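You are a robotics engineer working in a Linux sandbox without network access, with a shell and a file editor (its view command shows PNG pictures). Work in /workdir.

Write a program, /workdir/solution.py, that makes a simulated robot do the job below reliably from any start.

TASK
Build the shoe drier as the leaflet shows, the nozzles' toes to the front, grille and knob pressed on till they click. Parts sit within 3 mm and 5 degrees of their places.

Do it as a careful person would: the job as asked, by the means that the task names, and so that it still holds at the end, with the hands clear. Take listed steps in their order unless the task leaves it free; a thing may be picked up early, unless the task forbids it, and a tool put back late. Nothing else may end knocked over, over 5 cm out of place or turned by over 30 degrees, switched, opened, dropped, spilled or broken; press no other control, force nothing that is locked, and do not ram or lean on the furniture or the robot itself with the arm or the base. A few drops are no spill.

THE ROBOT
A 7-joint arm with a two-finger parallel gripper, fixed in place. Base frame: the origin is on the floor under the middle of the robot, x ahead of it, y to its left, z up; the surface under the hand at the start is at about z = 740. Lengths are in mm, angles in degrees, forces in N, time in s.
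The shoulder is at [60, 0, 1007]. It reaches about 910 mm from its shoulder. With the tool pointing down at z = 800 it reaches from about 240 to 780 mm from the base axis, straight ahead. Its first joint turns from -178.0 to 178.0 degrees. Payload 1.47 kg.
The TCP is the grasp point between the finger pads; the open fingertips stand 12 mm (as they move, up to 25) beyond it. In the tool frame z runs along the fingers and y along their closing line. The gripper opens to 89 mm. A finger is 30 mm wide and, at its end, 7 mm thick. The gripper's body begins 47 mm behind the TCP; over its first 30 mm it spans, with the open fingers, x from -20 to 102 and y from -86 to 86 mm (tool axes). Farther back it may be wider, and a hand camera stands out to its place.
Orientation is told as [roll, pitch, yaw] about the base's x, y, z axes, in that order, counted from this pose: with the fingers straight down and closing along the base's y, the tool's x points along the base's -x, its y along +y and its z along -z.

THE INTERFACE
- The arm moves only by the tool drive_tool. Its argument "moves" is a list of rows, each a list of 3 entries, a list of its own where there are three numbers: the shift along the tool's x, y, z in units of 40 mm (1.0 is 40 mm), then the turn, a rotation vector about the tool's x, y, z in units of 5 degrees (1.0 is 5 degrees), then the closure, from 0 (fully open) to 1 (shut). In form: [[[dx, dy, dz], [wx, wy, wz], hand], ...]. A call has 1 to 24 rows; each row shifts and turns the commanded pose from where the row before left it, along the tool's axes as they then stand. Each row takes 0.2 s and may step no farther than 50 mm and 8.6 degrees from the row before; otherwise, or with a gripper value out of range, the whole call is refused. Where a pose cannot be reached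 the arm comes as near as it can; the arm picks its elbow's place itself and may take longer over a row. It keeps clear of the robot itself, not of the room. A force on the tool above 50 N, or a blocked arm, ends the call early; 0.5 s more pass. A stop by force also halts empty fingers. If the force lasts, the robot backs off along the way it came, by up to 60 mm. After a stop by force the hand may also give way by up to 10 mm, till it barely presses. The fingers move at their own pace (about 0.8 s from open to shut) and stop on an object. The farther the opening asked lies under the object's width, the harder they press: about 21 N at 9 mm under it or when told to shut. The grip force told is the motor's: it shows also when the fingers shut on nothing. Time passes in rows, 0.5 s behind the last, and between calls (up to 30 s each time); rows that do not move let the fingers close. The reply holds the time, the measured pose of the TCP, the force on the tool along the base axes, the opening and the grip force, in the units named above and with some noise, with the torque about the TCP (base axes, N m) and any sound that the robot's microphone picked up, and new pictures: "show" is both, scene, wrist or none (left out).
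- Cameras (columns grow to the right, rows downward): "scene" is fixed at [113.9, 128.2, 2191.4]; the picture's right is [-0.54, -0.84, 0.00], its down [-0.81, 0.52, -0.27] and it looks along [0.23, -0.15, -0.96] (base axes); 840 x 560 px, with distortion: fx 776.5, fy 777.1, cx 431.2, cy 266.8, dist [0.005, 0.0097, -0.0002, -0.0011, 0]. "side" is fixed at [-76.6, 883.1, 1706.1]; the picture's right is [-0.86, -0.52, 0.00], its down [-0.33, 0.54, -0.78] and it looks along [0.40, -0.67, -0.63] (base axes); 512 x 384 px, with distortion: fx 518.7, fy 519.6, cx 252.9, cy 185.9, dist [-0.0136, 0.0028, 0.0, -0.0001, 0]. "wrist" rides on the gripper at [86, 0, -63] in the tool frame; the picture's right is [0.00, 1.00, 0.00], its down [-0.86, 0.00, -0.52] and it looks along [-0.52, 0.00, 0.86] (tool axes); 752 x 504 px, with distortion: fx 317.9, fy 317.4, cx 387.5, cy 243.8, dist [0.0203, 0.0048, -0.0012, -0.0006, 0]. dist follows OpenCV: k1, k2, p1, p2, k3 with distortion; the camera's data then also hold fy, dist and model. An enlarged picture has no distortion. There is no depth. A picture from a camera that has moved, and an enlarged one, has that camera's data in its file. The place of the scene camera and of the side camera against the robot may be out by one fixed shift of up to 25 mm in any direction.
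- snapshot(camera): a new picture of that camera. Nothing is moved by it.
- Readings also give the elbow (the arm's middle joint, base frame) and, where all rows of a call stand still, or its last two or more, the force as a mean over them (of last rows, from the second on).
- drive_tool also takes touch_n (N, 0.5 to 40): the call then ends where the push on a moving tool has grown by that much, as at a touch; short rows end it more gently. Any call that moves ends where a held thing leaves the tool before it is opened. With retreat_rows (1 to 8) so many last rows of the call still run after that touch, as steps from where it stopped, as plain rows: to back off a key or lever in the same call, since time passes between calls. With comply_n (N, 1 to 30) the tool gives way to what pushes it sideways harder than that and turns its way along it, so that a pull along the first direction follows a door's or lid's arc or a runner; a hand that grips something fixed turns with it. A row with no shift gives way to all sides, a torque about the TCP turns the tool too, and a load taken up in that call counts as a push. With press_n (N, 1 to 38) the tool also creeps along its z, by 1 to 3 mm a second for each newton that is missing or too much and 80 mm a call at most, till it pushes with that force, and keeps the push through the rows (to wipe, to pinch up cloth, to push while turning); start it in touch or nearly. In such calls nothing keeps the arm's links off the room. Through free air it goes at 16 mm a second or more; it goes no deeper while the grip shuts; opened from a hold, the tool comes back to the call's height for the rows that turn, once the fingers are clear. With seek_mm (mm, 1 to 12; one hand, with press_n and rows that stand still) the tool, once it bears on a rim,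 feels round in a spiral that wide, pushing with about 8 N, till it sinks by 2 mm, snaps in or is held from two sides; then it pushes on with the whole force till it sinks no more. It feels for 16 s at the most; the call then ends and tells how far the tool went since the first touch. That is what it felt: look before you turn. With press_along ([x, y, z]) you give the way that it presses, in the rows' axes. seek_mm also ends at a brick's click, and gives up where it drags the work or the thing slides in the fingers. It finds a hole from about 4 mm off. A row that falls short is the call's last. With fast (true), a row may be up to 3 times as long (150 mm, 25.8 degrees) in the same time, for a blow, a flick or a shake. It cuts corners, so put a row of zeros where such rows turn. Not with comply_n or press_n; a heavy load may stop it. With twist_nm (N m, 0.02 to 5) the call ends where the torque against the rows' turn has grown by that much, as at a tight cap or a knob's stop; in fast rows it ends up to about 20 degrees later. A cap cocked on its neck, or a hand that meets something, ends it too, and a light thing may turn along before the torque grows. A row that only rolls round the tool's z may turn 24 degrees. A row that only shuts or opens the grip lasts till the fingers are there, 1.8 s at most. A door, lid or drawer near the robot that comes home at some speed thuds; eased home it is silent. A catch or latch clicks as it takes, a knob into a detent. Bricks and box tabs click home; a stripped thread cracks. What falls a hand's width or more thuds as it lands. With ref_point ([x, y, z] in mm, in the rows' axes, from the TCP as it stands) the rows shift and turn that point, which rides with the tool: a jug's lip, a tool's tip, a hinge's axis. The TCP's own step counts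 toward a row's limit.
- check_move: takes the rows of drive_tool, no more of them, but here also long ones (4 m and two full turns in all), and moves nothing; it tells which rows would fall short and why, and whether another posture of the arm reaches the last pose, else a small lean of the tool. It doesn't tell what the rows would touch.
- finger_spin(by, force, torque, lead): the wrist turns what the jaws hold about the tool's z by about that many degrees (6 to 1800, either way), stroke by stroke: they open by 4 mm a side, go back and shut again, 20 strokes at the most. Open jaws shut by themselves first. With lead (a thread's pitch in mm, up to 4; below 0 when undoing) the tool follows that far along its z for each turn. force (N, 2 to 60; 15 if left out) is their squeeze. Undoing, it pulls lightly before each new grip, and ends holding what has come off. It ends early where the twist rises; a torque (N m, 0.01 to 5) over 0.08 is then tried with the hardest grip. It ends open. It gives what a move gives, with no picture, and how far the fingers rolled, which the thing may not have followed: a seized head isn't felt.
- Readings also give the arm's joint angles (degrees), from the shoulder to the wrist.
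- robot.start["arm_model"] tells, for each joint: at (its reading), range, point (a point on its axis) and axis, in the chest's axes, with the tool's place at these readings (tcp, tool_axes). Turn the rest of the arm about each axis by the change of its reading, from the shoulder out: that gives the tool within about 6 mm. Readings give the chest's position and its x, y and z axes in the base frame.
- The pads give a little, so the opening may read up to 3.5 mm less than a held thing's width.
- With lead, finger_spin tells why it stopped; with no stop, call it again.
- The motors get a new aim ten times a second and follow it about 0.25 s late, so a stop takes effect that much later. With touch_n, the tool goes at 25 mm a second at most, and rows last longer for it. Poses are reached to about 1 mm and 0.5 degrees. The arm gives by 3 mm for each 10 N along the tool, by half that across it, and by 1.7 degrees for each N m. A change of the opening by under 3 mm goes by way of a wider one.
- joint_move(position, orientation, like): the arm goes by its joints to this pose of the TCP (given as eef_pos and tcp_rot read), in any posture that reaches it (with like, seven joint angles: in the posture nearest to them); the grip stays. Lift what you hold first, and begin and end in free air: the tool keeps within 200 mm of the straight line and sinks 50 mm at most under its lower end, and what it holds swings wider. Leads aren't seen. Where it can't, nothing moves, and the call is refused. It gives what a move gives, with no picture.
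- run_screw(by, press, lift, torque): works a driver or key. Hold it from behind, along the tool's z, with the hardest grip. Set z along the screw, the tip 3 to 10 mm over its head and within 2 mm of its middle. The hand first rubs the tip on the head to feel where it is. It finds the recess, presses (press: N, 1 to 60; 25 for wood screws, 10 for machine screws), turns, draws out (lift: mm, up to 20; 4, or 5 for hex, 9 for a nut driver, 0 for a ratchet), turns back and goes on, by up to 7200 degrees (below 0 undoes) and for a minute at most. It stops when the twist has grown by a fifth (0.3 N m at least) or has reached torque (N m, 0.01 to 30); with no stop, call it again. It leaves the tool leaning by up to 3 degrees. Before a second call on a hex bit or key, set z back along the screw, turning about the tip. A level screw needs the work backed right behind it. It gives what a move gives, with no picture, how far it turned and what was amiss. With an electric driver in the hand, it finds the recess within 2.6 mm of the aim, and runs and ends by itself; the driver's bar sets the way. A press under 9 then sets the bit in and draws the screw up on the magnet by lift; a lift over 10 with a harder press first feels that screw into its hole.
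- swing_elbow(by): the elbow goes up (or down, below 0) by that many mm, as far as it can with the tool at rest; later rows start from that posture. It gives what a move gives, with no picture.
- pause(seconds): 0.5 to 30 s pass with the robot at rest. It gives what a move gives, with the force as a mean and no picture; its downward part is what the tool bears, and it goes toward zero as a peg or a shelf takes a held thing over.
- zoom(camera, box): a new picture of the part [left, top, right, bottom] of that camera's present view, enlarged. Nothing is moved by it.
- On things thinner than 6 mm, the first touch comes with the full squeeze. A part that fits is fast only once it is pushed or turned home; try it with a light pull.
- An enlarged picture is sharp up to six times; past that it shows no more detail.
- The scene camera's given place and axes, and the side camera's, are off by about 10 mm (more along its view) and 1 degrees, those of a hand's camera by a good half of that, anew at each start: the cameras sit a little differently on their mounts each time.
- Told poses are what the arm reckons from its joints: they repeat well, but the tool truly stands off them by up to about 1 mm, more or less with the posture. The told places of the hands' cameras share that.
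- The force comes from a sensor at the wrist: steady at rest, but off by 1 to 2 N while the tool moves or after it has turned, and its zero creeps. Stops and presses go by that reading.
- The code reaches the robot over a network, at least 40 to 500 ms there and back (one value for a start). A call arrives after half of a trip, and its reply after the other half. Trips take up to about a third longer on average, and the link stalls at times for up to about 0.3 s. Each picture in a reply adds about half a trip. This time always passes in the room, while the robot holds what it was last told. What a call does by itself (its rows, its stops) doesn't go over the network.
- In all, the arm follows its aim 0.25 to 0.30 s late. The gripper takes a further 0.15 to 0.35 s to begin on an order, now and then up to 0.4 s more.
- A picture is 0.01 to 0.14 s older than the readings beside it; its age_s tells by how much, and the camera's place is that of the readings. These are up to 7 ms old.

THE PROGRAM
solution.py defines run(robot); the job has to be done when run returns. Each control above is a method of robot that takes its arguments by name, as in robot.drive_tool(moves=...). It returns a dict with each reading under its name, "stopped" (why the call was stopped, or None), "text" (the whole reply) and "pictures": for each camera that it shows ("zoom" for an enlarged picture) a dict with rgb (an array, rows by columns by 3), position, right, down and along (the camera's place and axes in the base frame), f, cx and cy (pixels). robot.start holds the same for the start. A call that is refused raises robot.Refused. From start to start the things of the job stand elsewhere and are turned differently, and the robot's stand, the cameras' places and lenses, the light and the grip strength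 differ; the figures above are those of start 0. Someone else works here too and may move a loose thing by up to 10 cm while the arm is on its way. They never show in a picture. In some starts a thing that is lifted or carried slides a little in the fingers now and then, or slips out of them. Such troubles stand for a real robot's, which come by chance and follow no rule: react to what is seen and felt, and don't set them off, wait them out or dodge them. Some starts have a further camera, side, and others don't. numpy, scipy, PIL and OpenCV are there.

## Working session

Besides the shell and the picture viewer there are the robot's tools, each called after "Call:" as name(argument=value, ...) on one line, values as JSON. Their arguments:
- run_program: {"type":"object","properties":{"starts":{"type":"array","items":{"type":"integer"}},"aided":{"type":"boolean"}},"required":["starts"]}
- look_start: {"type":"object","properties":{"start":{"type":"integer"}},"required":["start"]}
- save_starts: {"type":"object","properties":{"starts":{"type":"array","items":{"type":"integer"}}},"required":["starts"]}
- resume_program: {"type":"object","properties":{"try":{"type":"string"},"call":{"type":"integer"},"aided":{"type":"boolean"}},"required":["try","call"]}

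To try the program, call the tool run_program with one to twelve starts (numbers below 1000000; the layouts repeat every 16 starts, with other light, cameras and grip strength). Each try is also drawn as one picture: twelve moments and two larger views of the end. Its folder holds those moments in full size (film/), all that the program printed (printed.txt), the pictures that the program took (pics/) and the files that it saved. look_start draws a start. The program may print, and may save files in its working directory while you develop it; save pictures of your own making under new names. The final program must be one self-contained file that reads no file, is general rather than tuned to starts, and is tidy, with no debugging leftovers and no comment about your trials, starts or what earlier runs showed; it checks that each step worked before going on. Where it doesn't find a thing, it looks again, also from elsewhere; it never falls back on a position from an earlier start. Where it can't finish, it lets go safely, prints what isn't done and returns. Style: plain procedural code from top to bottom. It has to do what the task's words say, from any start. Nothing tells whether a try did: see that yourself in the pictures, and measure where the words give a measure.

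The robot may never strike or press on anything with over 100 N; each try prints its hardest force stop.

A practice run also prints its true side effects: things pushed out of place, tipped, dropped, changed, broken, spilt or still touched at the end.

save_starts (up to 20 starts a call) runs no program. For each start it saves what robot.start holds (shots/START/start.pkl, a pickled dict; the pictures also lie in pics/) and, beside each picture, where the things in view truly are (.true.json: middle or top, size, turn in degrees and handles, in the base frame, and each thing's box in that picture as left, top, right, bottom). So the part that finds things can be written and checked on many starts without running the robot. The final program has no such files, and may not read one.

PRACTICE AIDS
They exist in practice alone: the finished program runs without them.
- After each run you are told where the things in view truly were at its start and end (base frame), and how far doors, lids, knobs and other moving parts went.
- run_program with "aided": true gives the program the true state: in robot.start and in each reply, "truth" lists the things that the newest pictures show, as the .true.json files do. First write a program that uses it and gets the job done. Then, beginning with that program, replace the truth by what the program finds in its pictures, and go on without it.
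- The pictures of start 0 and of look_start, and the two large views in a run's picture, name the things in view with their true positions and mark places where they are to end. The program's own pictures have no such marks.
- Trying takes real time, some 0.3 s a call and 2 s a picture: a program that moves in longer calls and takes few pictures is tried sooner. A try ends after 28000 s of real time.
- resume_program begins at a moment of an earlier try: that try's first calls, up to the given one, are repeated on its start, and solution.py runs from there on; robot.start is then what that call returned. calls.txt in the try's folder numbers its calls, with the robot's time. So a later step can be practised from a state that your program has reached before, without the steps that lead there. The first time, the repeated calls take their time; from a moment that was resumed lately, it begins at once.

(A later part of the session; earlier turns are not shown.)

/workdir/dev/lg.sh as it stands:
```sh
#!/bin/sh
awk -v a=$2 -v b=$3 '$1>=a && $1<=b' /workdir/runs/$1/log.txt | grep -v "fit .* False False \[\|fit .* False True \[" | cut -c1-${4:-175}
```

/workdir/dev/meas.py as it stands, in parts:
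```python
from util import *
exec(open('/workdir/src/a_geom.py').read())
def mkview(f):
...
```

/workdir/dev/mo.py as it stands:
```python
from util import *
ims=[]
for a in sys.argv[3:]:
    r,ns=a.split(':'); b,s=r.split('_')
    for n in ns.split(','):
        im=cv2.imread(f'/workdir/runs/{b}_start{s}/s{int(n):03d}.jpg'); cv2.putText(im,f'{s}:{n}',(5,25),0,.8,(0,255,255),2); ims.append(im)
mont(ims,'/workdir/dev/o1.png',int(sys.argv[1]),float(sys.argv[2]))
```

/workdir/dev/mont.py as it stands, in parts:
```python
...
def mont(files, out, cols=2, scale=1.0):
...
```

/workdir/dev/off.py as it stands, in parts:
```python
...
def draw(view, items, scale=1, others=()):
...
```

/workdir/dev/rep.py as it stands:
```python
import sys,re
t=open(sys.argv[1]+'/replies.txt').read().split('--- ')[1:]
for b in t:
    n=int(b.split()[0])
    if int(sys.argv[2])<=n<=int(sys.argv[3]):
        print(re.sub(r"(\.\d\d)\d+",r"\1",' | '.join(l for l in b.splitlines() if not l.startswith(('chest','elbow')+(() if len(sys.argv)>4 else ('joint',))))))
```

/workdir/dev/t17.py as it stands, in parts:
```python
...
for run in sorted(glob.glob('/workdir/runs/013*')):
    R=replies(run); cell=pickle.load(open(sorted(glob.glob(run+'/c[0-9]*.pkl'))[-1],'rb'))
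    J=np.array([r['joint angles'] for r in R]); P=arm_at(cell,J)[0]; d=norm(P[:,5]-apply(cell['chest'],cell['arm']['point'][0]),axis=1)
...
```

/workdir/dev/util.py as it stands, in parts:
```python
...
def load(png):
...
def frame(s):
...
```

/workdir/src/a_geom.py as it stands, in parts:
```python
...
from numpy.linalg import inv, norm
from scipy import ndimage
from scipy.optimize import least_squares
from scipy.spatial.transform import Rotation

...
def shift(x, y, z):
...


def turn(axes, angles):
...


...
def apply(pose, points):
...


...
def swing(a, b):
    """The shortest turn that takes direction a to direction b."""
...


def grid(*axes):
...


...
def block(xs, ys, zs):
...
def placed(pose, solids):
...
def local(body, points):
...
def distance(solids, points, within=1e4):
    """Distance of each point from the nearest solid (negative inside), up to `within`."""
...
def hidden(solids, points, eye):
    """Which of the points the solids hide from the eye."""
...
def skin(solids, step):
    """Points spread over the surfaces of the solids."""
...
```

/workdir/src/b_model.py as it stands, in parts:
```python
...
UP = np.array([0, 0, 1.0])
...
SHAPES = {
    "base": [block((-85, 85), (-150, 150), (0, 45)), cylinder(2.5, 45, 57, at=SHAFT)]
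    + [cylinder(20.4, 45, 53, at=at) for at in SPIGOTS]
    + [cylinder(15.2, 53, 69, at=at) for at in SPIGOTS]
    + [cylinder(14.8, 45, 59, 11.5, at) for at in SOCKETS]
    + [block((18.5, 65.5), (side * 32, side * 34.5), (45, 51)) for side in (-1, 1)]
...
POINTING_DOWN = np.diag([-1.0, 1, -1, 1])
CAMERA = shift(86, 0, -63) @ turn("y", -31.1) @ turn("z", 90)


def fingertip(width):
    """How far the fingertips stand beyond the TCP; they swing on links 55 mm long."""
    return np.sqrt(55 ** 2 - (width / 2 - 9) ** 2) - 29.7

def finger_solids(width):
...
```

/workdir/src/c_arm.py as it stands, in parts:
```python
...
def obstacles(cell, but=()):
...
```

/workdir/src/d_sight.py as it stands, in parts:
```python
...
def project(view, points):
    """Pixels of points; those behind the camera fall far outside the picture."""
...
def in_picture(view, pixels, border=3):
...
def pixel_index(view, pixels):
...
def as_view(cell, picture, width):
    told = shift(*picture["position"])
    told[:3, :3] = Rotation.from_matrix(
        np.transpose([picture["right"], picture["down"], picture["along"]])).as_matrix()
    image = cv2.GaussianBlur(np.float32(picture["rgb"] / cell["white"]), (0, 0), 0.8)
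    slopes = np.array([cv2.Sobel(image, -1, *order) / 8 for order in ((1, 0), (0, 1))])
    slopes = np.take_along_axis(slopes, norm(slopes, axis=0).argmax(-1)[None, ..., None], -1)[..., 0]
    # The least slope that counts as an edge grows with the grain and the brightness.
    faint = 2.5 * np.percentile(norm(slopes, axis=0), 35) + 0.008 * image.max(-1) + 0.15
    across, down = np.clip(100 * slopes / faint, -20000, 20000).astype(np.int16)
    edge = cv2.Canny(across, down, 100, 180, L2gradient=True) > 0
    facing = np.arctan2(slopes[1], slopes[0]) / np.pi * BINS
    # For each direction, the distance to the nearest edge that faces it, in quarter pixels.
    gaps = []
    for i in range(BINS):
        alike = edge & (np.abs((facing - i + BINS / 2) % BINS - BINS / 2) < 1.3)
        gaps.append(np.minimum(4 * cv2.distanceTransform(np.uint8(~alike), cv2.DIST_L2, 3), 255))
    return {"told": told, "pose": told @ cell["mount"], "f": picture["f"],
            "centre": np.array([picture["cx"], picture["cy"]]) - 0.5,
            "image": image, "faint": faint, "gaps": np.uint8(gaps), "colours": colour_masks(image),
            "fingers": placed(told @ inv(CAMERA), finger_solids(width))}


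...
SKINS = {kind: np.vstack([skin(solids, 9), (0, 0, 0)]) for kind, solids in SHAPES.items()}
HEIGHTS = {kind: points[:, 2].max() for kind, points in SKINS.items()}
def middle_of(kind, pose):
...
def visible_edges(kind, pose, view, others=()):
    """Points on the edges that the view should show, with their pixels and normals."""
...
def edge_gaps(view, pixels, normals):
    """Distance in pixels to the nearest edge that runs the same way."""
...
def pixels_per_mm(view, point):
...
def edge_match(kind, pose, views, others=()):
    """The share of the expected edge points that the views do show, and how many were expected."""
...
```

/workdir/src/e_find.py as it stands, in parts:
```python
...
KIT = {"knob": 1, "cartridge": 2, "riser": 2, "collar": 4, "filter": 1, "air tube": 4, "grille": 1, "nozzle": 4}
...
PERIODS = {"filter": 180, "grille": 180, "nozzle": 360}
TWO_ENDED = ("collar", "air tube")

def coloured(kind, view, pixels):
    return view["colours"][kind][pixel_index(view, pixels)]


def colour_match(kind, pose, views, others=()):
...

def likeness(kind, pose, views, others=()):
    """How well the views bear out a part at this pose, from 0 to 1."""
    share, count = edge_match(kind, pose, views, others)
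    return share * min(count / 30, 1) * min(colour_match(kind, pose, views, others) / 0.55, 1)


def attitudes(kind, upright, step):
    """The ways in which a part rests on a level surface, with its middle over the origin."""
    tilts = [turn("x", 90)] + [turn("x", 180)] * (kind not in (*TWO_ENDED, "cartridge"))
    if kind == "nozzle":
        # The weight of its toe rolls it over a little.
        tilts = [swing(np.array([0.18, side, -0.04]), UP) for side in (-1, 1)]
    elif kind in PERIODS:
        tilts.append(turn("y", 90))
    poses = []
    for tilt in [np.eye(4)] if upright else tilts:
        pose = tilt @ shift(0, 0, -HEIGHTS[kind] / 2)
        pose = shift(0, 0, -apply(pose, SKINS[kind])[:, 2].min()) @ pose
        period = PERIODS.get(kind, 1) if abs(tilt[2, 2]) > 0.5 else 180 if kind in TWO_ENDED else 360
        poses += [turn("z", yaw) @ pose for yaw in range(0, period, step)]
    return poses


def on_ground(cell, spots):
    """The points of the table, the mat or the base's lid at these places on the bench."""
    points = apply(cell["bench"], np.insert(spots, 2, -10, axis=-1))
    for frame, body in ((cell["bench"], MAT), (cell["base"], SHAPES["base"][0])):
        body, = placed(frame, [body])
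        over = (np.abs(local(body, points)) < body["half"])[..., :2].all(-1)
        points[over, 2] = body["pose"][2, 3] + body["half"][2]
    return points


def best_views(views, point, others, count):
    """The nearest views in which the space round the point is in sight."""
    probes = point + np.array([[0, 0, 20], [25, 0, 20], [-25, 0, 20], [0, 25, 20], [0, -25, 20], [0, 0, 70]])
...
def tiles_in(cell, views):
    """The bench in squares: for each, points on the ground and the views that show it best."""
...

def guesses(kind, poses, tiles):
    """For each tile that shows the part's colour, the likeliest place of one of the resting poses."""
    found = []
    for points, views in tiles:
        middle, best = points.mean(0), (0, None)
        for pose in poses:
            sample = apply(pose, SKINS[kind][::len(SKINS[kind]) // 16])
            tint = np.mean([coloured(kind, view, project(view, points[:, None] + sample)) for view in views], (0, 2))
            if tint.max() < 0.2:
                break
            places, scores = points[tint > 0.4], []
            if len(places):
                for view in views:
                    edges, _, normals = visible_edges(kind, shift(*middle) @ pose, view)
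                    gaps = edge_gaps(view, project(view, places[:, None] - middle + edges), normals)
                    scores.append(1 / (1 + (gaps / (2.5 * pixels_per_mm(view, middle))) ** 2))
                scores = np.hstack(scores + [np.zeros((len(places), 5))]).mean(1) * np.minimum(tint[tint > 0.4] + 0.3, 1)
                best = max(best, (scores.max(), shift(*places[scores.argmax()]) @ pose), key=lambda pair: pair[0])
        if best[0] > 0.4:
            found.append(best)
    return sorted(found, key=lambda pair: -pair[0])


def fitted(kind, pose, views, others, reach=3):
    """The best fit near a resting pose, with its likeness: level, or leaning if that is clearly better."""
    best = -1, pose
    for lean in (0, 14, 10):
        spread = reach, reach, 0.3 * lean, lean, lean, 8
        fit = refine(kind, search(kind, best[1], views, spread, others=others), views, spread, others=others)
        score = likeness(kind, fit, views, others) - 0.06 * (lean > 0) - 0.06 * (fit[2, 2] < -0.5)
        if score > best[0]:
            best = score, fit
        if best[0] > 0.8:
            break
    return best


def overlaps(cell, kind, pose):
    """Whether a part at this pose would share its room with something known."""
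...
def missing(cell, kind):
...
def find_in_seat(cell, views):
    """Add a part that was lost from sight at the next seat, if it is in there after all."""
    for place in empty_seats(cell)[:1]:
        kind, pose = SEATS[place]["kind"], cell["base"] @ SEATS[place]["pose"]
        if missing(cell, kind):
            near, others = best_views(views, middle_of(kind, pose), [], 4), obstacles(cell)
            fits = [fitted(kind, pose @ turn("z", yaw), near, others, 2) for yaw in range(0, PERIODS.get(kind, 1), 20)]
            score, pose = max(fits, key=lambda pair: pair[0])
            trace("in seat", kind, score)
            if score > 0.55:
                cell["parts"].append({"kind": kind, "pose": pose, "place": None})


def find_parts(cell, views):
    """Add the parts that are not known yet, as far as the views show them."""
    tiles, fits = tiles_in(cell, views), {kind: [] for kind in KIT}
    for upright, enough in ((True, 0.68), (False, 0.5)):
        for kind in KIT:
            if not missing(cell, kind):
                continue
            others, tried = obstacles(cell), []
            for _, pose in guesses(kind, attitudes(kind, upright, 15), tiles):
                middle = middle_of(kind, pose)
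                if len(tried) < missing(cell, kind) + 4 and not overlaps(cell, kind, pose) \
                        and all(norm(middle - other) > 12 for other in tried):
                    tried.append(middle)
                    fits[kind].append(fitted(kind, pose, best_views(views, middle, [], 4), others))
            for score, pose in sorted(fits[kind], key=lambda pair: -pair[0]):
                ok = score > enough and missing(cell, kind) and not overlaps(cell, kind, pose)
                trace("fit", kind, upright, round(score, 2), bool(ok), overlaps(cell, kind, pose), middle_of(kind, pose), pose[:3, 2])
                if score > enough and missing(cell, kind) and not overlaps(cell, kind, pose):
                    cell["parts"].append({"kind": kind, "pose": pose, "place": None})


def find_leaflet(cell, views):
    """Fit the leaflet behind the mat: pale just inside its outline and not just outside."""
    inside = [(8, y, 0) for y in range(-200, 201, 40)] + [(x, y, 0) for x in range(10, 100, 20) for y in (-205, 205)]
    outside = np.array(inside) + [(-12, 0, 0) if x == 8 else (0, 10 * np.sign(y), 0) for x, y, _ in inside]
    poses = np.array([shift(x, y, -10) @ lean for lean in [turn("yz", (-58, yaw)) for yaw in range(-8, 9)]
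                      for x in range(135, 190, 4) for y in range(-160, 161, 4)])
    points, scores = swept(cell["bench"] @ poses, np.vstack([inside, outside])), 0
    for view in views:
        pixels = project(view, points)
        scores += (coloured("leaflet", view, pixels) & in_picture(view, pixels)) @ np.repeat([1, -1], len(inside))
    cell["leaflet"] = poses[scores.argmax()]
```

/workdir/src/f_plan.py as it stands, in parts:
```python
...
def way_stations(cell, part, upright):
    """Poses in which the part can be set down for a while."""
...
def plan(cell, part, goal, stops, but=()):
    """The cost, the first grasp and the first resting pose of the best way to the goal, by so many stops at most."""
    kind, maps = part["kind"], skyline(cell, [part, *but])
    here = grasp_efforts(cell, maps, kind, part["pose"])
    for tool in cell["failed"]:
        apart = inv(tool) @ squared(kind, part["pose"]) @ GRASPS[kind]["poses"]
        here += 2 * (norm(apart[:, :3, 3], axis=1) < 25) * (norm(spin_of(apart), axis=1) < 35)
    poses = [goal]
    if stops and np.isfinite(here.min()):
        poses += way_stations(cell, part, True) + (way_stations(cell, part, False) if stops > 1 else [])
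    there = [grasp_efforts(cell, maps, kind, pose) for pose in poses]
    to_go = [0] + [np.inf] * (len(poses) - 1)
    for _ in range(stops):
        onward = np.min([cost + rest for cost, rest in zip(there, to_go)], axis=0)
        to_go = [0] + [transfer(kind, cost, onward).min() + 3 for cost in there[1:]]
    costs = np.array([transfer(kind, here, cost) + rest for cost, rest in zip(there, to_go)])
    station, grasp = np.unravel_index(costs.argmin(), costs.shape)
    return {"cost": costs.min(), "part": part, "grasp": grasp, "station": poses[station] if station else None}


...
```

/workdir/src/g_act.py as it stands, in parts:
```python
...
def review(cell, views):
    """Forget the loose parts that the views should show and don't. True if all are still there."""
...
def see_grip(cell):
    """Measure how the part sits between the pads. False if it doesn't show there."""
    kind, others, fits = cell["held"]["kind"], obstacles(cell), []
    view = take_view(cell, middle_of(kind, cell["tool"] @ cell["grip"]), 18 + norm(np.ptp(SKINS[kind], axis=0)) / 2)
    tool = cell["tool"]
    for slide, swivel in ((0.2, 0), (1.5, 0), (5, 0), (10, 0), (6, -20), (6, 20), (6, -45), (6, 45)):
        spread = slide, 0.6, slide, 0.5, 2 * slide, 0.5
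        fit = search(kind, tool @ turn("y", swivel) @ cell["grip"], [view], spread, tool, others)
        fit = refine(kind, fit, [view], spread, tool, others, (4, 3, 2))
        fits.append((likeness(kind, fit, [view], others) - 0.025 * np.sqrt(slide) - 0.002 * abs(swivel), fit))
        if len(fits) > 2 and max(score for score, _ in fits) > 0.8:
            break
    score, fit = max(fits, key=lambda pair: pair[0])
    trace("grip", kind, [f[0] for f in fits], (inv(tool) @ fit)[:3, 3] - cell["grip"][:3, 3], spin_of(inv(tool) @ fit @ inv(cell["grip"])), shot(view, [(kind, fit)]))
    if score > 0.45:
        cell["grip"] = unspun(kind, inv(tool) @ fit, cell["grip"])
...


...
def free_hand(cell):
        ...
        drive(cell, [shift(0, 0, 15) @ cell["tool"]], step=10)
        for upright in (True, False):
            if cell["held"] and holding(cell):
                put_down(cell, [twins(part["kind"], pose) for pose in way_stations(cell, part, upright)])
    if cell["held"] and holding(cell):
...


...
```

View /workdir/dev/o1.png

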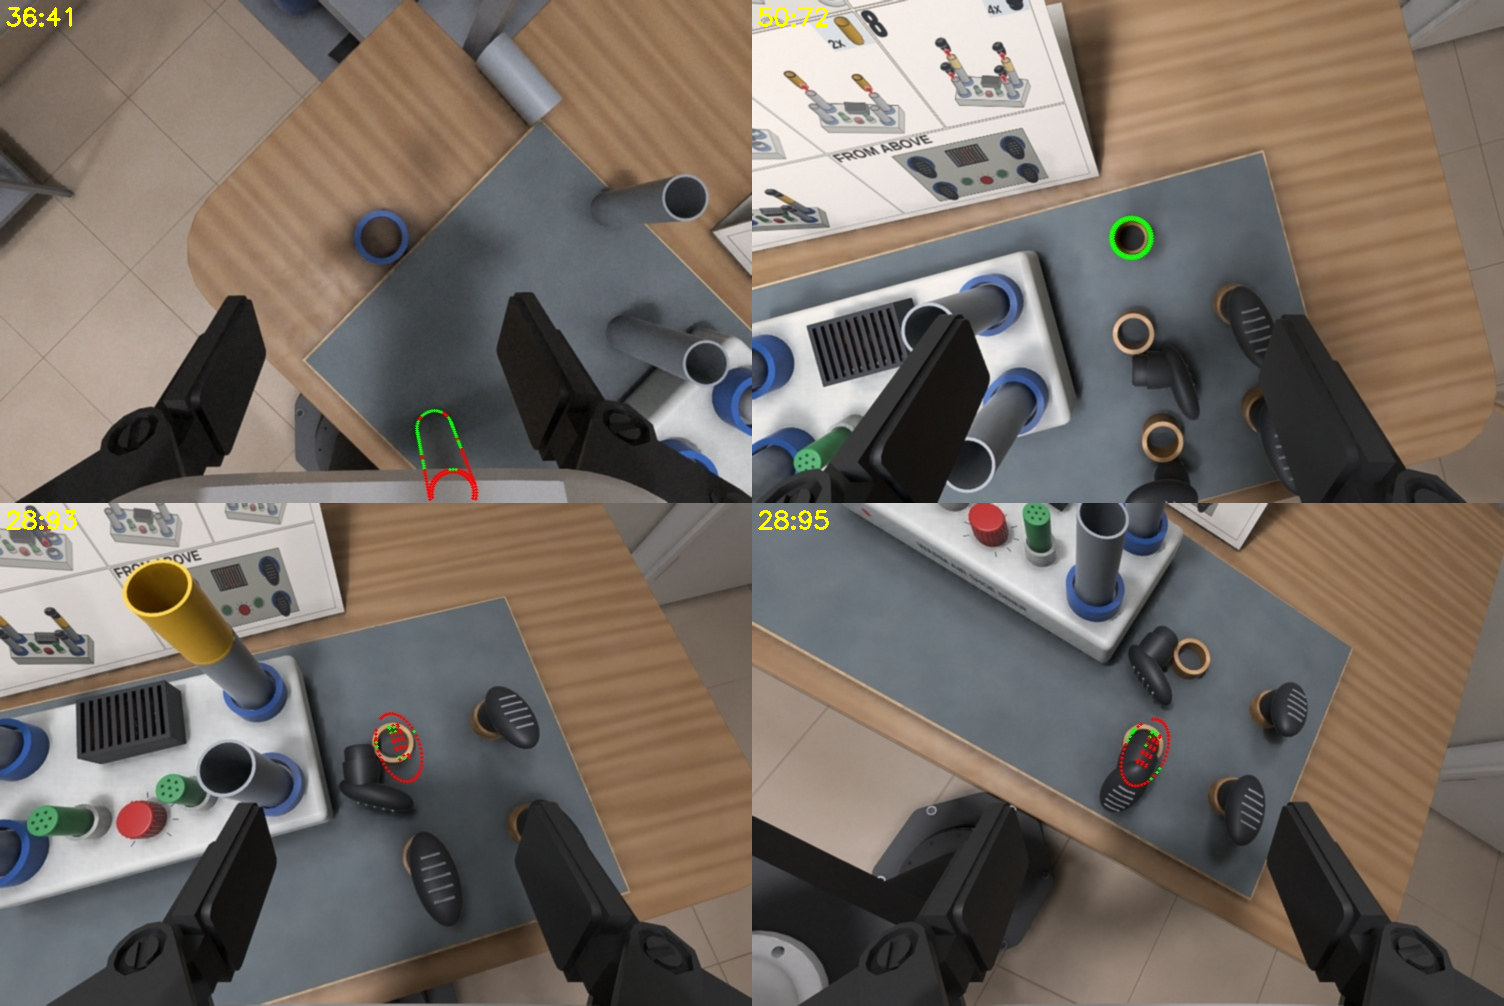

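```bash
cd /workdir/dev; python rep.py ../runs/015_start28 542 547 | cut -c1-330;  python rep.py ../runs/015_start28 571 574 | cut -c1-330; python rep.py ../runs/015_start41 319 322 | cut -c1-330; sh lg.sh 015_start28 600 2000 130 | grep -v -E " fit |SURVEY|INSPECT|in seat" | head -40;  python mo.py 3 0.75 015_19:75,76,77 015_28:80,82,84 015_29:3,52,93
```

```text
542 drive_tool rows=10 {'touch_n': 6} | time: 776.9 | eef_pos: [534.2, -175.8, 794.2] | tcp_rot: [0.1, -0.1, -179.8] | force: [-0.2, 0.3, 0.4] | torque: [-0.05, -0.02, 0.0] | width: 47.9 | gripper_force: 0.1
543 drive_tool rows=1 {} | time: 778.4 | eef_pos: [534.3, -175.7, 794.5] | tcp_rot: [0.1, 0.0, -179.8] | force: [-0.2, 0.6, 0.8] | mean force: [-0.18, 0.42, 0.51] | torque: [0.0, -0.03, 0.01] | width: 35.6 | gripper_force: 26.8
544 drive_tool rows=2 {} | time: 779.4 | eef_pos: [534.3, -175.7, 794.5] | tcp_rot: [0.1, 0.0, -179.8] | force: [0.2, 0.8, 0.7] | mean force: [0.03, 0.8, 0.76] | torque: [-0.01, -0.01, 0.01] | width: 35.6 | gripper_force: 26.9
545 drive_tool rows=7 {} | time: 781.5 | eef_pos: [534.7, -175.9, 854.6] | tcp_rot: [0.1, 0.0, -179.7] | force: [0.0, 0.1, 0.0] | torque: [-0.01, 0.0, -0.01] | width: 24.1 | gripper_force: 0.1
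546 drive_tool rows=1 {} | time: 782.9 | eef_pos: [534.8, -175.9, 854.5] | tcp_rot: [0.1, 0.0, -179.7] | force: [-0.2, 0.3, 0.0] | mean force: [-0.11, 0.27, 0.02] | torque: [-0.05, -0.03, 0.0] | width: 47.9 | gripper_force: 0.0
547 drive_tool rows=6 {} | time: 784.9 | eef_pos: [534.5, -175.6, 914.8] | tcp_rot: [0.1, 0.0, -179.7] | force: [0.1, 0.1, -0.1] | torque: [-0.02, 0.02, 0.0] | width: 47.9 | gripper_force: 0.1
571 drive_tool rows=1 {} | time: 826.2 | eef_pos: [419.2, -174.8, 793.1] | tcp_rot: [0.2, 0.0, -179.9] | force: [0.2, 0.0, 0.1] | mean force: [0.21, -0.07, 0.33] | torque: [-0.03, 0.0, 0.01] | width: 35.6 | gripper_force: 26.4
572 drive_tool rows=2 {} | time: 827.3 | eef_pos: [419.2, -174.8, 793.1] | tcp_rot: [0.2, 0.0, -179.9] | force: [0.2, 0.0, 0.2] | mean force: [0.21, 0.09, 0.24] | torque: [0.0, 0.01, 0.01] | width: 35.6 | gripper_force: 26.1
573 drive_tool rows=6 {} | time: 829.1 | eef_pos: [419.2, -175.0, 853.3] | tcp_rot: [0.1, 0.0, -179.9] | force: [0.0, 0.2, -0.3] | torque: [-0.02, 0.01, 0.01] | width: 24.5 | gripper_force: 0.1
574 drive_tool rows=1 {} | time: 830.6 | eef_pos: [419.2, -174.9, 853.3] | tcp_rot: [0.1, 0.0, -179.8] | force: [0.0, -0.1, -0.2] | mean force: [-0.06, 0.06, -0.18] | torque: [0.01, 0.0, 0.0] | width: 48.2 | gripper_force: 0.1
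319 zoom rows=0 {'camera': 'wrist', 'box': [0, 0, 752, 504]} | 1.01 times; it has an f, cx and cy of its own
320 drive_tool rows=1 {} | time: 503.6 | eef_pos: [644.8, 247.6, 969.4] | tcp_rot: [0.4, 31.4, -149.7] | force: [-0.1, -0.3, -0.3] | mean force: [-0.13, -0.23, -0.09] | torque: [0.05, -0.02, 0.03] | width: 66.1 | gripper_force: 0.0
321 joint_move rows=0 {'position': [672.98, 268.26, 879.90], 'orientation': [-4.32e-09, 45.00, -179.99], 'like': [50.15, 30.95, -31.27, 109.17, -56.33, 5.07, 83.14]} | time: 506.4 | eef_pos: [672.5, 268.5, 880.0] | tcp_rot: [0.4, 44.9, -179.7] | force: [0.0, -0.4, -0.4] | torque: [0.04, -0.04, 0.05] | width: 66.1 | gripper_force
322 drive_tool rows=3 {} | time: 507.8 | eef_pos: [673.4, 269.0, 832.0] | tcp_rot: [-0.6, 44.9, 179.6] | force: [0.5, 0.0, -0.2] | torque: [-0.01, 0.03, 0.01] | width: 66.1 | gripper_force: 0.0
709 1041.5 PLAN 15 nozzle [ 525.79 -284.12  749.9 ] 0.11 0.00 False
717 1079.8 see nozzle 0.96 [-0.46 -0.86  0.  ] 0.00 s096.jpg
721 1086.1 closed 35.60 36 [-0.31  0.31 -0.76] [-0.1  -0.2   0.09] [-0.10 -0.60 0.50] 25.70
723 1088.0 grip nozzle [0.93 0.90 0.89] [-0.08  0.1   0.48] [-0.01  0.27  0.01] s097.jpg
727 1094.9 grip nozzle [0.83 0.87 0.84] [-0.01  0.03 -0.  ] [-0.19 -0.1   0.27] s098.jpg
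728 1094.9 seat air tube 0.91 137 [ 0.32  0.37 -0.25] [-0.04 -0.07  0.  ] s099.jpg
730 1101.3 lowered [ 0.58 -0.16 -0.92] [-0.30 -0.80 2.70] False
733 1104.3 see nozzle 0.98 [ 0.98  0.12 -0.  ] 0.00 s100.jpg
733 1104.3 LEFT 15 0.98 0.12
733 1104.3 PLAN 16 nozzle [ 410.85 -284.29  749.9 ] 0.13 0.00 False
741 1115.2 see nozzle 0.96 [-0.36 -0.52  0.  ] 0.00 s101.jpg
745 1121.7 closed 35.60 36 [-0.21  0.15  0.24] [0.1  0.2  0.15] [-0.30 -0.20 0.10] 25.40
747 1123.6 grip nozzle [0.91 0.89 0.87] [-0.15  0.14  0.36] [-0.08  0.16  0.17] s102.jpg
751 1127.7 grip nozzle [0.93 0.90 0.89] [ 0.1   0.03 -0.06] [-0.07 -0.03  0.52] s103.jpg
752 1127.7 seat air tube 0.91 156 [-0.56  0.25 -0.25] [ 0.02 -0.05  0.  ] s104.jpg
754 1134.3 lowered [ 0.49 -0.13 -1.27] [0.00 -0.20 0.30] True
757 1137.4 see nozzle 0.96 [ 1.1  -0.01 -0.  ] 0.00 s105.jpg
757 1137.4 LEFT 16 1.10 0.57
757 1137.4 PLAN 17 nozzle [ 530.93 -140.59  769.14] 22.44 82.64 True
765 1153.8 see nozzle 0.73 [-0.25 -0.27 -1.01] 4.46 s106.jpg
769 1161.0 closed 20.90 26 [ 0.4  -0.54 -0.09] [ 0.1  -0.03  0.03] [0.00 0.30 0.10] 15.50
770 1163.2 STOPPED stopped in row 7: the held thing left the tool; the commanded pose is now the measured one
772 1166.1 FAILED
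785 1182.6 ROUND 3 {'nozzle': 1}
906 1367.5 PLAN 17 nozzle [ 530.68 -140.86  768.13] 24.47 82.64 True
914 1409.9 see nozzle 0.72 [-4.05  6.26  1.61] 19.61 s107.jpg
914 1409.9 NO: the part is not as planned
914 1409.9 FAILED
927 1426.9 ROUND 3 {'nozzle': 1}
1048 1616.0 NO PLAN 17
1061 1659.5 ROUND 3 {'nozzle': 1}
1195 1897.2 views [s108.jpg s109.jpg s110.jpg]
1195 1897.2 PLAN 17 nozzle [ 526.29 -137.3   769.14] 25.85 77.59 True
1203 1915.6 see nozzle 0.75 [-1.67  0.26 -2.1 ] 8.68 s111.jpg
1203 1915.6 NO: the part is not as planned
1203 1915.6 FAILED
1216 1929.0 ROUND 3 {'nozzle': 1}
1337 2115.2 PLAN 17 nozzle [ 524.62 -137.04  767.04] 25.46 82.64 True
1345 2156.2 see nozzle 0.82 [ 0.45 -0.46  1.76] 7.67 s112.jpg
1345 2156.2 NO: the part is not as planned
```

View /workdir/dev/o1.png

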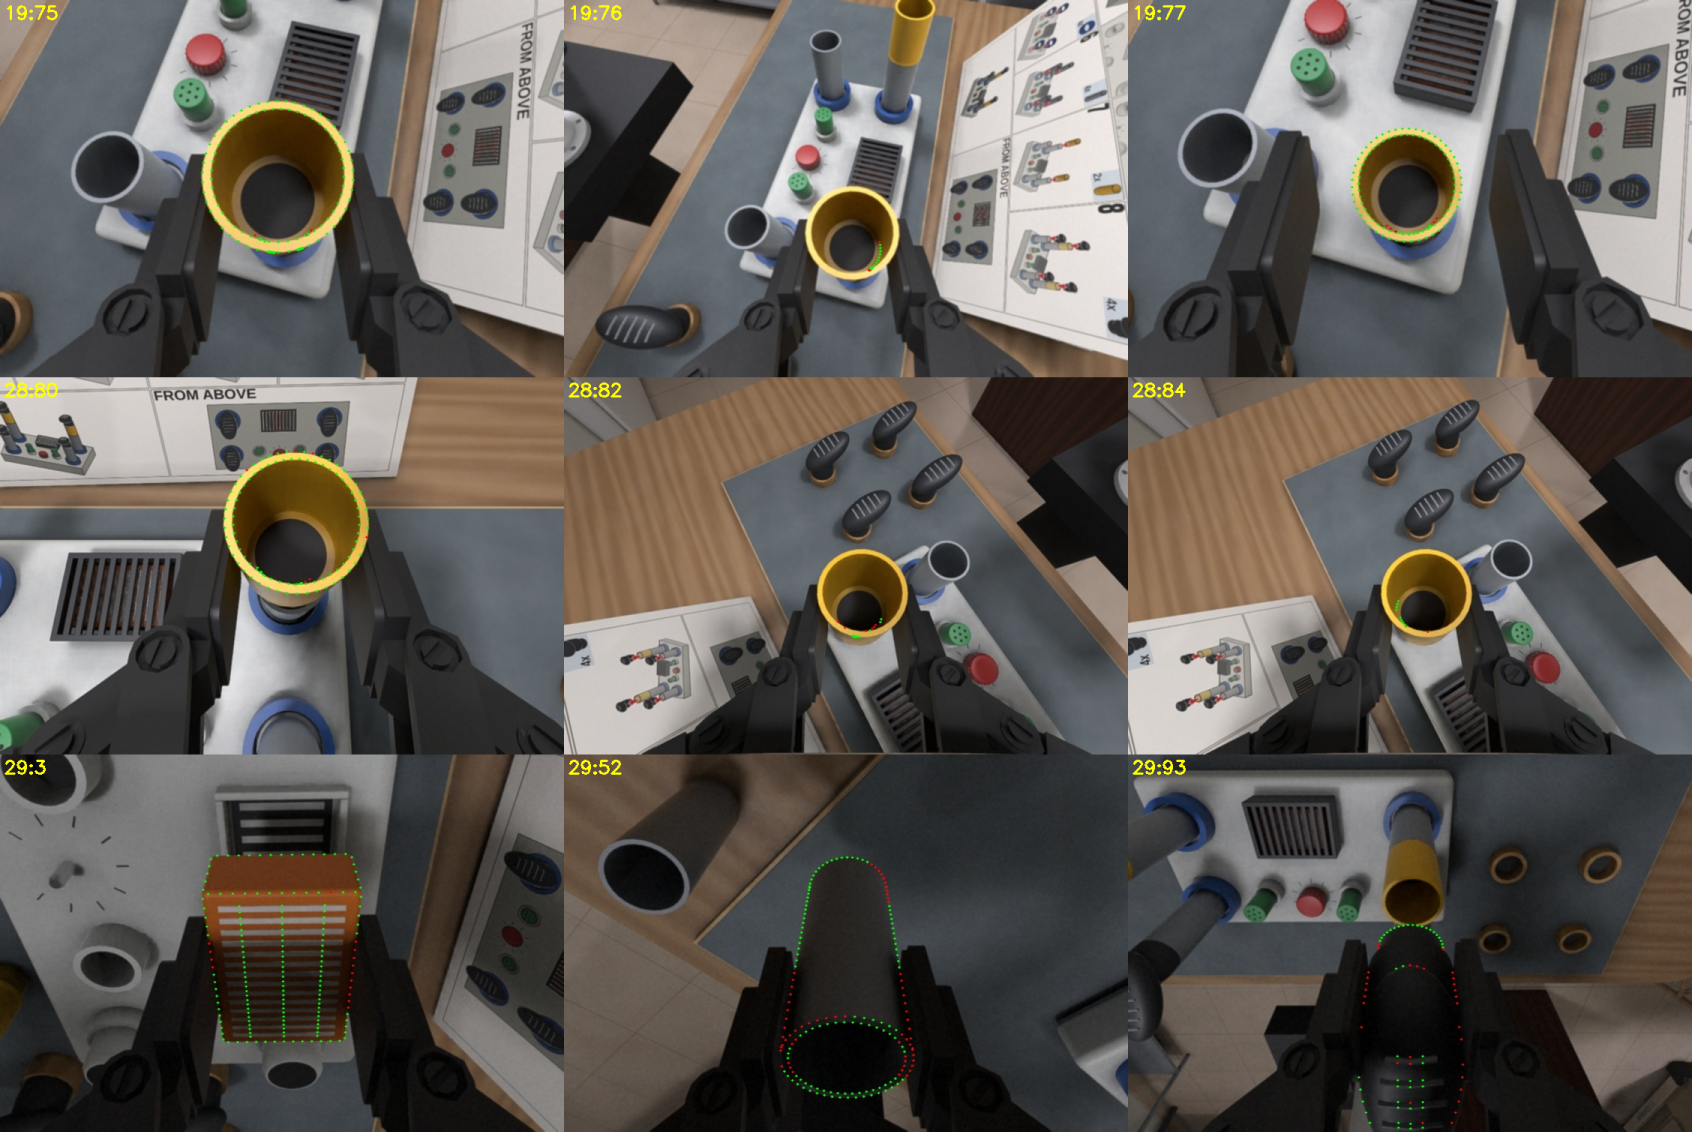

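```bash
cd /workdir/dev; python - <<'E'
from off import *
ims=[]
for s in (36,50,19,29,22,40):
    f=sorted(glob.glob(f'/workdir/runs/015_start{s}/pics/*_zoom.png'),key=lambda f:int(os.path.basename(f).split('_')[0]))
    P=[load(x) for x in f[7:17]]; d=P[0]; sd=np.std([p['rgb'].mean(-1) for p in P],0); m=np.mean([p['rgb'] for p in P],0)
    g=np.abs(np.diff(m[:,330:420].mean((1,2)))); r=400+g[400:].argmax()
    print(s,round(d['f']),round(d['cy']),r,round(g[r],1),np.degrees(np.arctan((r-d['cy'])/d['f'])).round(1),np.degrees(np.arctan((503-d['cy'])/d['f'])).round(1))
E
```

```text
36 322 243 481 23.8 36.5 39.0
50 322 243 415 3.2 28.1 39.0
19 322 243 451 3.1 32.9 39.0
29 322 243 451 3.3 32.9 39.0
22 322 243 457 3.9 33.6 39.0
40 322 243 449 2.8 32.6 39.0
```

```bash
cd /workdir; python - <<'E'
import pickle,glob,numpy as np
np.set_printoptions(precision=1,suppress=True,linewidth=200)
print([(r[-2:],pickle.load(open(sorted(glob.glob(r+'/c[0-9]*.pkl'))[-1],'rb'))['mount'][:3,3].round(1).tolist()) for r in sorted(glob.glob('runs/015*'))])
p='src/d_sight.py'; s=open(p).read()
s=s.replace('''    return {"told": told, "pose": told @ cell["mount"], "f": picture["f"],''','''    pose = told @ cell["mount"]
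    return {"told": told, "pose": pose, "f": picture["f"],''')
s=s.replace('''"fingers": placed(told @ inv(CAMERA), finger_solids(width))}''','''"fingers": placed(told @ inv(CAMERA), finger_solids(width)) + placed(pose, HOOD)}''')
open(p,'w').write(s)
p='src/b_model.py'; s=open(p).read()
s=s.replace('''@ turn("z", 90)

''','''@ turn("z", 90)

# The hand may cover the foot of the picture. This is that strip, in the camera's frame.
HOOD = [block((-40, 40), (13.5, 30), (19, 20))]

''',1)
open(p,'w').write(s)
E
grep -n -B3 -A3 HOOD src/b_model.py; cd dev; python mo.py 3 0.75 015_28:106,107,111
```

```text
[('19', [1.6, -1.3, -1.5]), ('22', [0.2, 1.2, -5.4]), ('26', [2.3, -1.4, -12.4]), ('27', [-4.2, 4.1, -1.2]), ('28', [-2.7, 3.3, -4.3]), ('29', [0.7, -4.8, -4.7]), ('30', [-4.8, -7.3, -4.6]), ('36', [0.5, 5.1, -10.0]), ('40', [0.5, 4.7, -0.7]), ('41', [-4.6, -0.8, -3.6]), ('47', [-7.6, -0.5, 0.4]), ('50', [4.5, 0.6, 9.2])]
75-CAMERA = shift(86, 0, -63) @ turn("y", -31.1) @ turn("z", 90)
76-
77-# The hand may cover the foot of the picture. This is that strip, in the camera's frame.
78:HOOD = [block((-40, 40), (13.5, 30), (19, 20))]
79-
80-
81-def fingertip(width):
```

View /workdir/dev/o1.png

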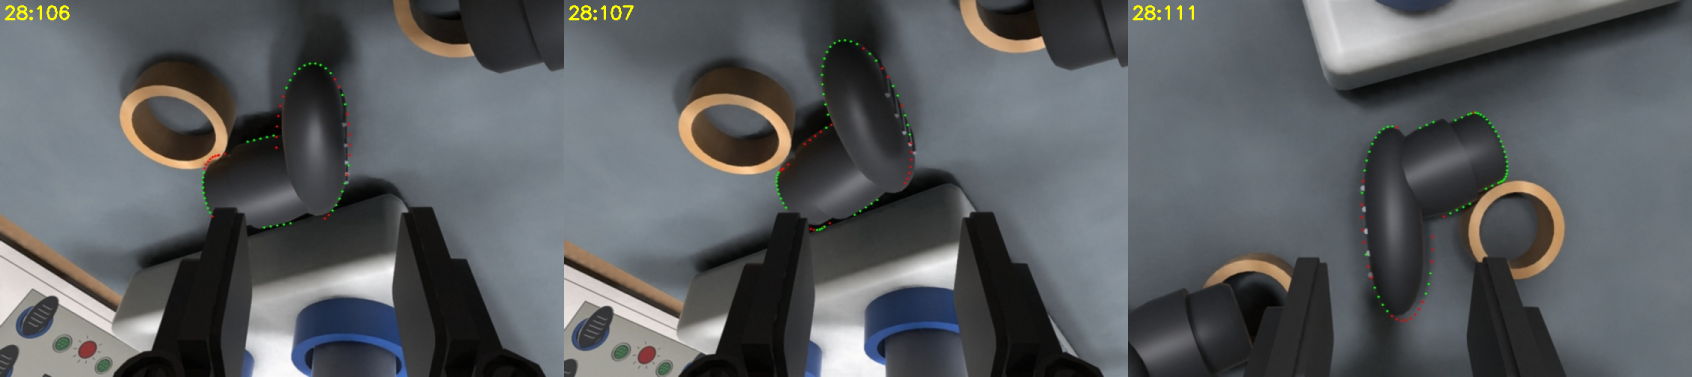

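```bash
cd /workdir; python - <<'E'
p='src/e_find.py'; s=open(p).read()
a=s.index("def likeness("); b=s.index("def on_ground")
s=s[:a]+'''def likeness(kind, pose, views, others=()):
    """How well the views bear out a part at this pose, from 0 to 1. In a single view, colour counts for less."""
    share, count = edge_match(kind, pose, views, others)
    tint = np.clip(colour_match(kind, pose, views, others) / 0.55, 0.75 if len(views) == 1 else 0, 1)
    return share * min(count / 30, 1) * tint


def tilts_of(kind, stance):
    """Turns that bring a part into a stance: standing, lying, or leaning on something at any angle."""
    if stance == "standing":
        return [np.eye(4)]
    if stance == "leaning":
        return [turn("zx", (side, slope)) for slope in range(25, 90 if kind in TWO_ENDED else 180, 25)
                for side in np.arange(0, PERIODS.get(kind, 1), 28 / np.sin(np.radians(slope)))]
    if kind == "nozzle":
        # The weight of its toe rolls it over a little.
        return [swing(np.array([0.18, side, -0.04]), UP) for side in (-1, 1)]
    return ([turn("x", 90)] + [turn("y", 90)] * (kind in PERIODS)
            + [turn("x", 180)] * (kind not in (*TWO_ENDED, "cartridge")))


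def attitudes(kind, stance, step):
    """Poses of a part in a stance, with its middle over the origin and its lowest point level with it."""
    poses = []
    for tilt in tilts_of(kind, stance):
        pose = tilt @ shift(0, 0, -HEIGHTS[kind] / 2)
        pose = shift(0, 0, -apply(pose, SKINS[kind])[:, 2].min()) @ pose
        period = PERIODS.get(kind, 1) if abs(tilt[2, 2]) > 0.99 else 360
        if kind in TWO_ENDED and stance == "lying":
            period = 180
        poses += [turn("z", yaw) @ pose for yaw in range(0, period, step)]
    return poses


'''+s[b:]
a=s.index("def find_parts("); b=s.index("def find_leaflet")
s=s[:a]+'''def stray_tiles(cell, kind, views):
    """The few places that show the part's colour where no known part accounts for it, as tiles with depth."""
    points = on_ground(cell, grid(range(-260, 270, 6), range(-580, 581, 6)).reshape(-1, 2))
    points = np.concatenate([points + height * UP for height in (12, 26, 40)])
    points = points[distance(obstacles(cell), points, 6) > 5]
    seen, tinted = np.zeros((2, len(points)))
    for view in views:
        known = np.zeros(view["image"].shape[:2], np.uint8)
        outlines = [apply(part["pose"], SKINS[part["kind"]]) for part in cell["parts"]]
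        for outline in outlines + [skin([body], 30) for body in view["fingers"]]:
            if local(view, outline)[:, 2].min() > 5:
                cv2.fillConvexPoly(known, cv2.convexHull(np.int32(project(view, outline))), 1)
        pixels = project(view, points)
        free = in_picture(view, pixels) & (cv2.dilate(known, np.ones((5, 5)))[pixel_index(view, pixels)] == 0)
        free &= ~hidden(placed(cell["base"], SHAPES["base"][:1]), points, view["pose"][:3, 3])
        seen += free
        tinted += free & coloured(kind, view, pixels)
    points, tiles = points[(tinted > 1) & (tinted > 0.7 * seen)], []
    while len(points) > 5 and len(tiles) < 4:
        blob = points[max(KDTree(points).query_ball_point(points, 35), key=len)].mean(0)
        points = points[norm(points - blob, axis=1) > 45]
        square = on_ground(cell, apply(inv(cell["bench"]), blob)[:2] + grid(*[range(-20, 21, 5)] * 2).reshape(-1, 2))
        tiles.append((np.concatenate([square + height * UP for height in (0, 8, 16, 24)]),
                      best_views(views, square.mean(0), obstacles(cell), 3)))
        trace("stray", kind, blob, len(points), len(tiles[-1][1]))
    return [tile for tile in tiles if len(tile[1]) > 1]


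def find_parts(cell, views):
    """Add the parts that are not known yet, as far as the views show them."""
    tiles, fits = tiles_in(cell, views), {kind: [] for kind in KIT}
    for stance, enough in (("standing", 0.68), ("lying", 0.6), ("leaning", 0.5)):
        for kind in KIT:
            if not missing(cell, kind):
                continue
            others, tried = obstacles(cell), []
            if stance == "leaning":
                starts = guesses(kind, attitudes(kind, stance, 24), stray_tiles(cell, kind, views), 4)
            else:
                starts = guesses(kind, attitudes(kind, stance, 15), tiles, 1)
            for pose in starts:
                middle = middle_of(kind, pose)
                if stance == "leaning" or (len(tried) < missing(cell, kind) + 4 and not overlaps(cell, kind, pose)
                                           and all(norm(middle - other) > 12 for other in tried)):
                    tried.append(middle)
                    fits[kind].append(fitted(kind, pose, best_views(views, middle, [], 4), others))
            for score, pose in sorted(fits[kind], key=lambda pair: -pair[0]):
                trace("fit", kind, stance, round(score, 2), overlaps(cell, kind, pose), middle_of(kind, pose), pose[2, :3])
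                if score > enough and missing(cell, kind) and not overlaps(cell, kind, pose):
                    cell["parts"].append({"kind": kind, "pose": pose, "place": None})


'''+s[b:]
a=s.index("def guesses("); b=s.index("def fitted")
s=s[:a]+'''def guesses(kind, poses, tiles, count):
    """The likeliest few of the poses, each at its best place, for every tile that shows the part's colour."""
    found = []
    for points, views in tiles:
        middle, scored = points.mean(0), []
        for pose in poses:
            sample = apply(pose, SKINS[kind][::len(SKINS[kind]) // 16])
            tint = np.mean([coloured(kind, view, project(view, points[:, None] + sample)) for view in views], (0, 2))
            if tint.max() < 0.2:
                break
            places, scores = points[tint > 0.4], []
            if len(places):
                for view in views:
                    edges, _, normals = visible_edges(kind, shift(*middle) @ pose, view)
                    gaps = edge_gaps(view, project(view, places[:, None] - middle + edges), normals)
                    scores.append(1 / (1 + (gaps / (2.5 * pixels_per_mm(view, middle))) ** 2))
                scores = np.hstack(scores + [np.zeros((len(places), 5))]).mean(1)
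                scores *= np.minimum(tint[tint > 0.4] + 0.3, 1)
                scored.append((scores.max(), shift(*places[scores.argmax()]) @ pose))
        found += ranked(scored)[:count]
    return [pose for score, pose in ranked(found) if score > 0.4]


'''+s[b:]
s=s.replace('''def coloured(kind''','''def ranked(pairs):
    """Pairs of a score and a pose, the best first."""
    return sorted(pairs, key=lambda pair: -pair[0])


def coloured(kind''',1)
s=s.replace("sorted(fits[kind], key=lambda pair: -pair[0])","ranked(fits[kind])").replace("max(fits, key=lambda pair: pair[0])","ranked(fits)[0]")
open(p,'w').write(s)
p='src/a_geom.py'; s=open(p).read()
s=s.replace("from scipy import ndimage\n","").replace("from scipy.spatial.transform","from scipy.spatial import KDTree\nfrom scipy.spatial.transform")
open(p,'w').write(s)
p='src/g_act.py'; s=open(p).read()
s=s.replace("max(fits, key=lambda pair: pair[0])","ranked(fits)[0]").replace("max(score for score, _ in fits)","ranked(fits)[0][0]")
s=s.replace('''for upright in (True, False):''','''for stance in ("standing", "lying"):''').replace("way_stations(cell, part, upright)","way_stations(cell, part, stance)")
open(p,'w').write(s)
p='src/f_plan.py'; s=open(p).read()
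s=s.replace('''for upright in (True, False):''','''for stance in ("standing", "lying"):''').replace("upright","stance").replace("way_stations(cell, part, True)",'way_stations(cell, part, "standing")').replace("way_stations(cell, part, False)",'way_stations(cell, part, "lying")')
open(p,'w').write(s)
E
grep -n ndimage src/*.py; cd dev; cat >> off.py <<'E'
def zooms(run,a,b):
    return [n for n in sorted(int(os.path.basename(f)[1:-4]) for f in glob.glob('/workdir/runs/'+run+'/c[0-9]*.pkl')) if a<=n<=b]
def state(run,n):
    Z=sorted(glob.glob('/workdir/runs/'+run+'/pics/*_zoom.png'),key=lambda f:int(os.path.basename(f).split('_')[0]))
    cell=pickle.load(open(f'/workdir/runs/{run}/c{n:03d}.pkl','rb'))
    return cell, as_view(cell,load(Z[zooms(run,0,1e9).index(n)]),cell['reply']['width'])
def trace(*a): print(*[round(x,2) if isinstance(x,float) else x for x in a])
def shot(*a): return ''
E
cat > t21.py <<'E'
import off
from off import *
run=sys.argv[1]; S=[state(run,n) for n in zooms(run,int(sys.argv[2]),int(sys.argv[3]))]; cell=S[-1][0]; views=[v for _,v in S]
review(cell,views); n=len(cell['parts'])
if len(sys.argv)>4: cell['parts']=[p for p in cell['parts'] if p['place'] is not None or p['pose'][2,2]>.9]; n=len(cell['parts'])
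t=time.time(); find_parts(cell,views); print(len(views),time.time()-t)
new=[(p['kind'],p['pose']) for p in cell['parts'][n:]]; ims=[]
for k,p in new:
    for v in best_views(views,p[:3,3],[],3):
        c=(project(v,middle_of(k,p))*3).astype(int); im=cv2.copyMakeBorder(draw(v,[(k,p)],3),200,200,200,200,0); ims.append(im[c[1]:c[1]+400,c[0]:c[0]+400])
if ims: mont(ims,'o1.png',3,0.9)
E
OMP_NUM_THREADS=1 python t21.py 015_start28 576 588 x | cut -c1-110
```

```text
GONE nozzle [ 410.76 -174.84  749.9 ] 0.16 
fit nozzle standing 0.34 False [ 406.43 -175.7   773.54] [-0.04  0.21  0.98]
fit nozzle standing 0.29 False [ 358.74 -173.46  784.03] [ 0. -0.  1.]
fit nozzle standing 0.21 False [ 492.26 -127.    784.03] [-0.  0.  1.]
fit nozzle lying 0.71 False [ 497.49 -134.77  767.8 ] [ 0.18  0.98 -0.04]
fit nozzle lying 0.34 False [ 406.43 -175.7   773.54] [-0.04  0.21  0.98]
fit nozzle lying 0.31 False [ 373.1  -184.84  767.8 ] [ 0.18  0.98 -0.04]
fit nozzle lying 0.29 False [ 398.17 -179.97  767.8 ] [ 0.18 -0.98 -0.04]
fit nozzle lying 0.29 False [ 358.74 -173.46  784.03] [ 0. -0.  1.]
fit nozzle lying 0.21 True [ 492.26 -127.    784.03] [-0.  0.  1.]
stray nozzle [ 380.33 -179.45  776.28] 148 3
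stray nozzle [ 358.6  -305.49  772.91] 52 3
stray nozzle [ 492.66 -296.45  768.27] 41 3
stray nozzle [ 507.96 -109.35  777.3 ] 28 3
fit nozzle leaning 0.76 True [ 522.73 -282.41  781.89] [ 0.1  -0.13  0.99]
fit nozzle leaning 0.71 True [ 497.49 -134.77  767.8 ] [ 0.18  0.98 -0.04]
fit nozzle leaning 0.66 False [ 380.31 -175.27  787.27] [-0.95 -0.09  0.29]
fit nozzle leaning 0.65 True [ 497.12 -134.54  769.21] [0.07 1.   0.04]
fit nozzle leaning 0.65 True [ 497.03 -134.58  769.56] [0.06 1.   0.04]
fit nozzle leaning 0.64 True [ 497.1  -134.56  769.33] [0.06 1.   0.04]
fit nozzle leaning 0.64 True [ 497.07 -134.54  769.36] [0.06 1.   0.04]
fit nozzle leaning 0.56 True [ 524.04 -283.06  780.22] [ 0.08 -0.17  0.98]
fit nozzle leaning 0.51 True [ 389.13 -174.72  783.  ] [-0.82 -0.07  0.57]
fit nozzle leaning 0.47 True [ 391.81 -175.16  785.75] [-1.    0.06  0.07]
fit nozzle leaning 0.46 True [ 394.27 -174.51  781.37] [-0.69  0.06  0.72]
fit nozzle leaning 0.43 True [ 380.04 -285.16  795.61] [-0.68 -0.07  0.73]
fit nozzle leaning 0.43 True [ 377.94 -285.82  792.54] [-0.42 -0.04  0.91]
fit nozzle leaning 0.42 True [ 507.76 -296.83  782.07] [ 0.    0.5  -0.87]
fit nozzle leaning 0.38 True [ 381.11 -295.15  781.69] [-0.4  -0.27  0.88]
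fit nozzle leaning 0.34 True [ 379.87 -291.5   790.58] [-0.53 -0.45  0.71]
fit nozzle leaning 0.34 True [ 406.43 -175.7   773.54] [-0.04  0.21  0.98]
fit nozzle leaning 0.31 True [ 373.1  -184.84  767.8 ] [ 0.18  0.98 -0.04]
fit nozzle leaning 0.29 True [ 398.17 -179.97  767.8 ] [ 0.18 -0.98 -0.04]
fit nozzle leaning 0.29 True [ 358.74 -173.46  784.03] [ 0. -0.  1.]
fit nozzle leaning 0.28 True [ 502.66 -292.46  784.96] [ 0.04 -0.41  0.91]
fit nozzle leaning 0.21 True [ 492.26 -127.    784.03] [-0.  0.  1.]
3 37.22111797332764
```

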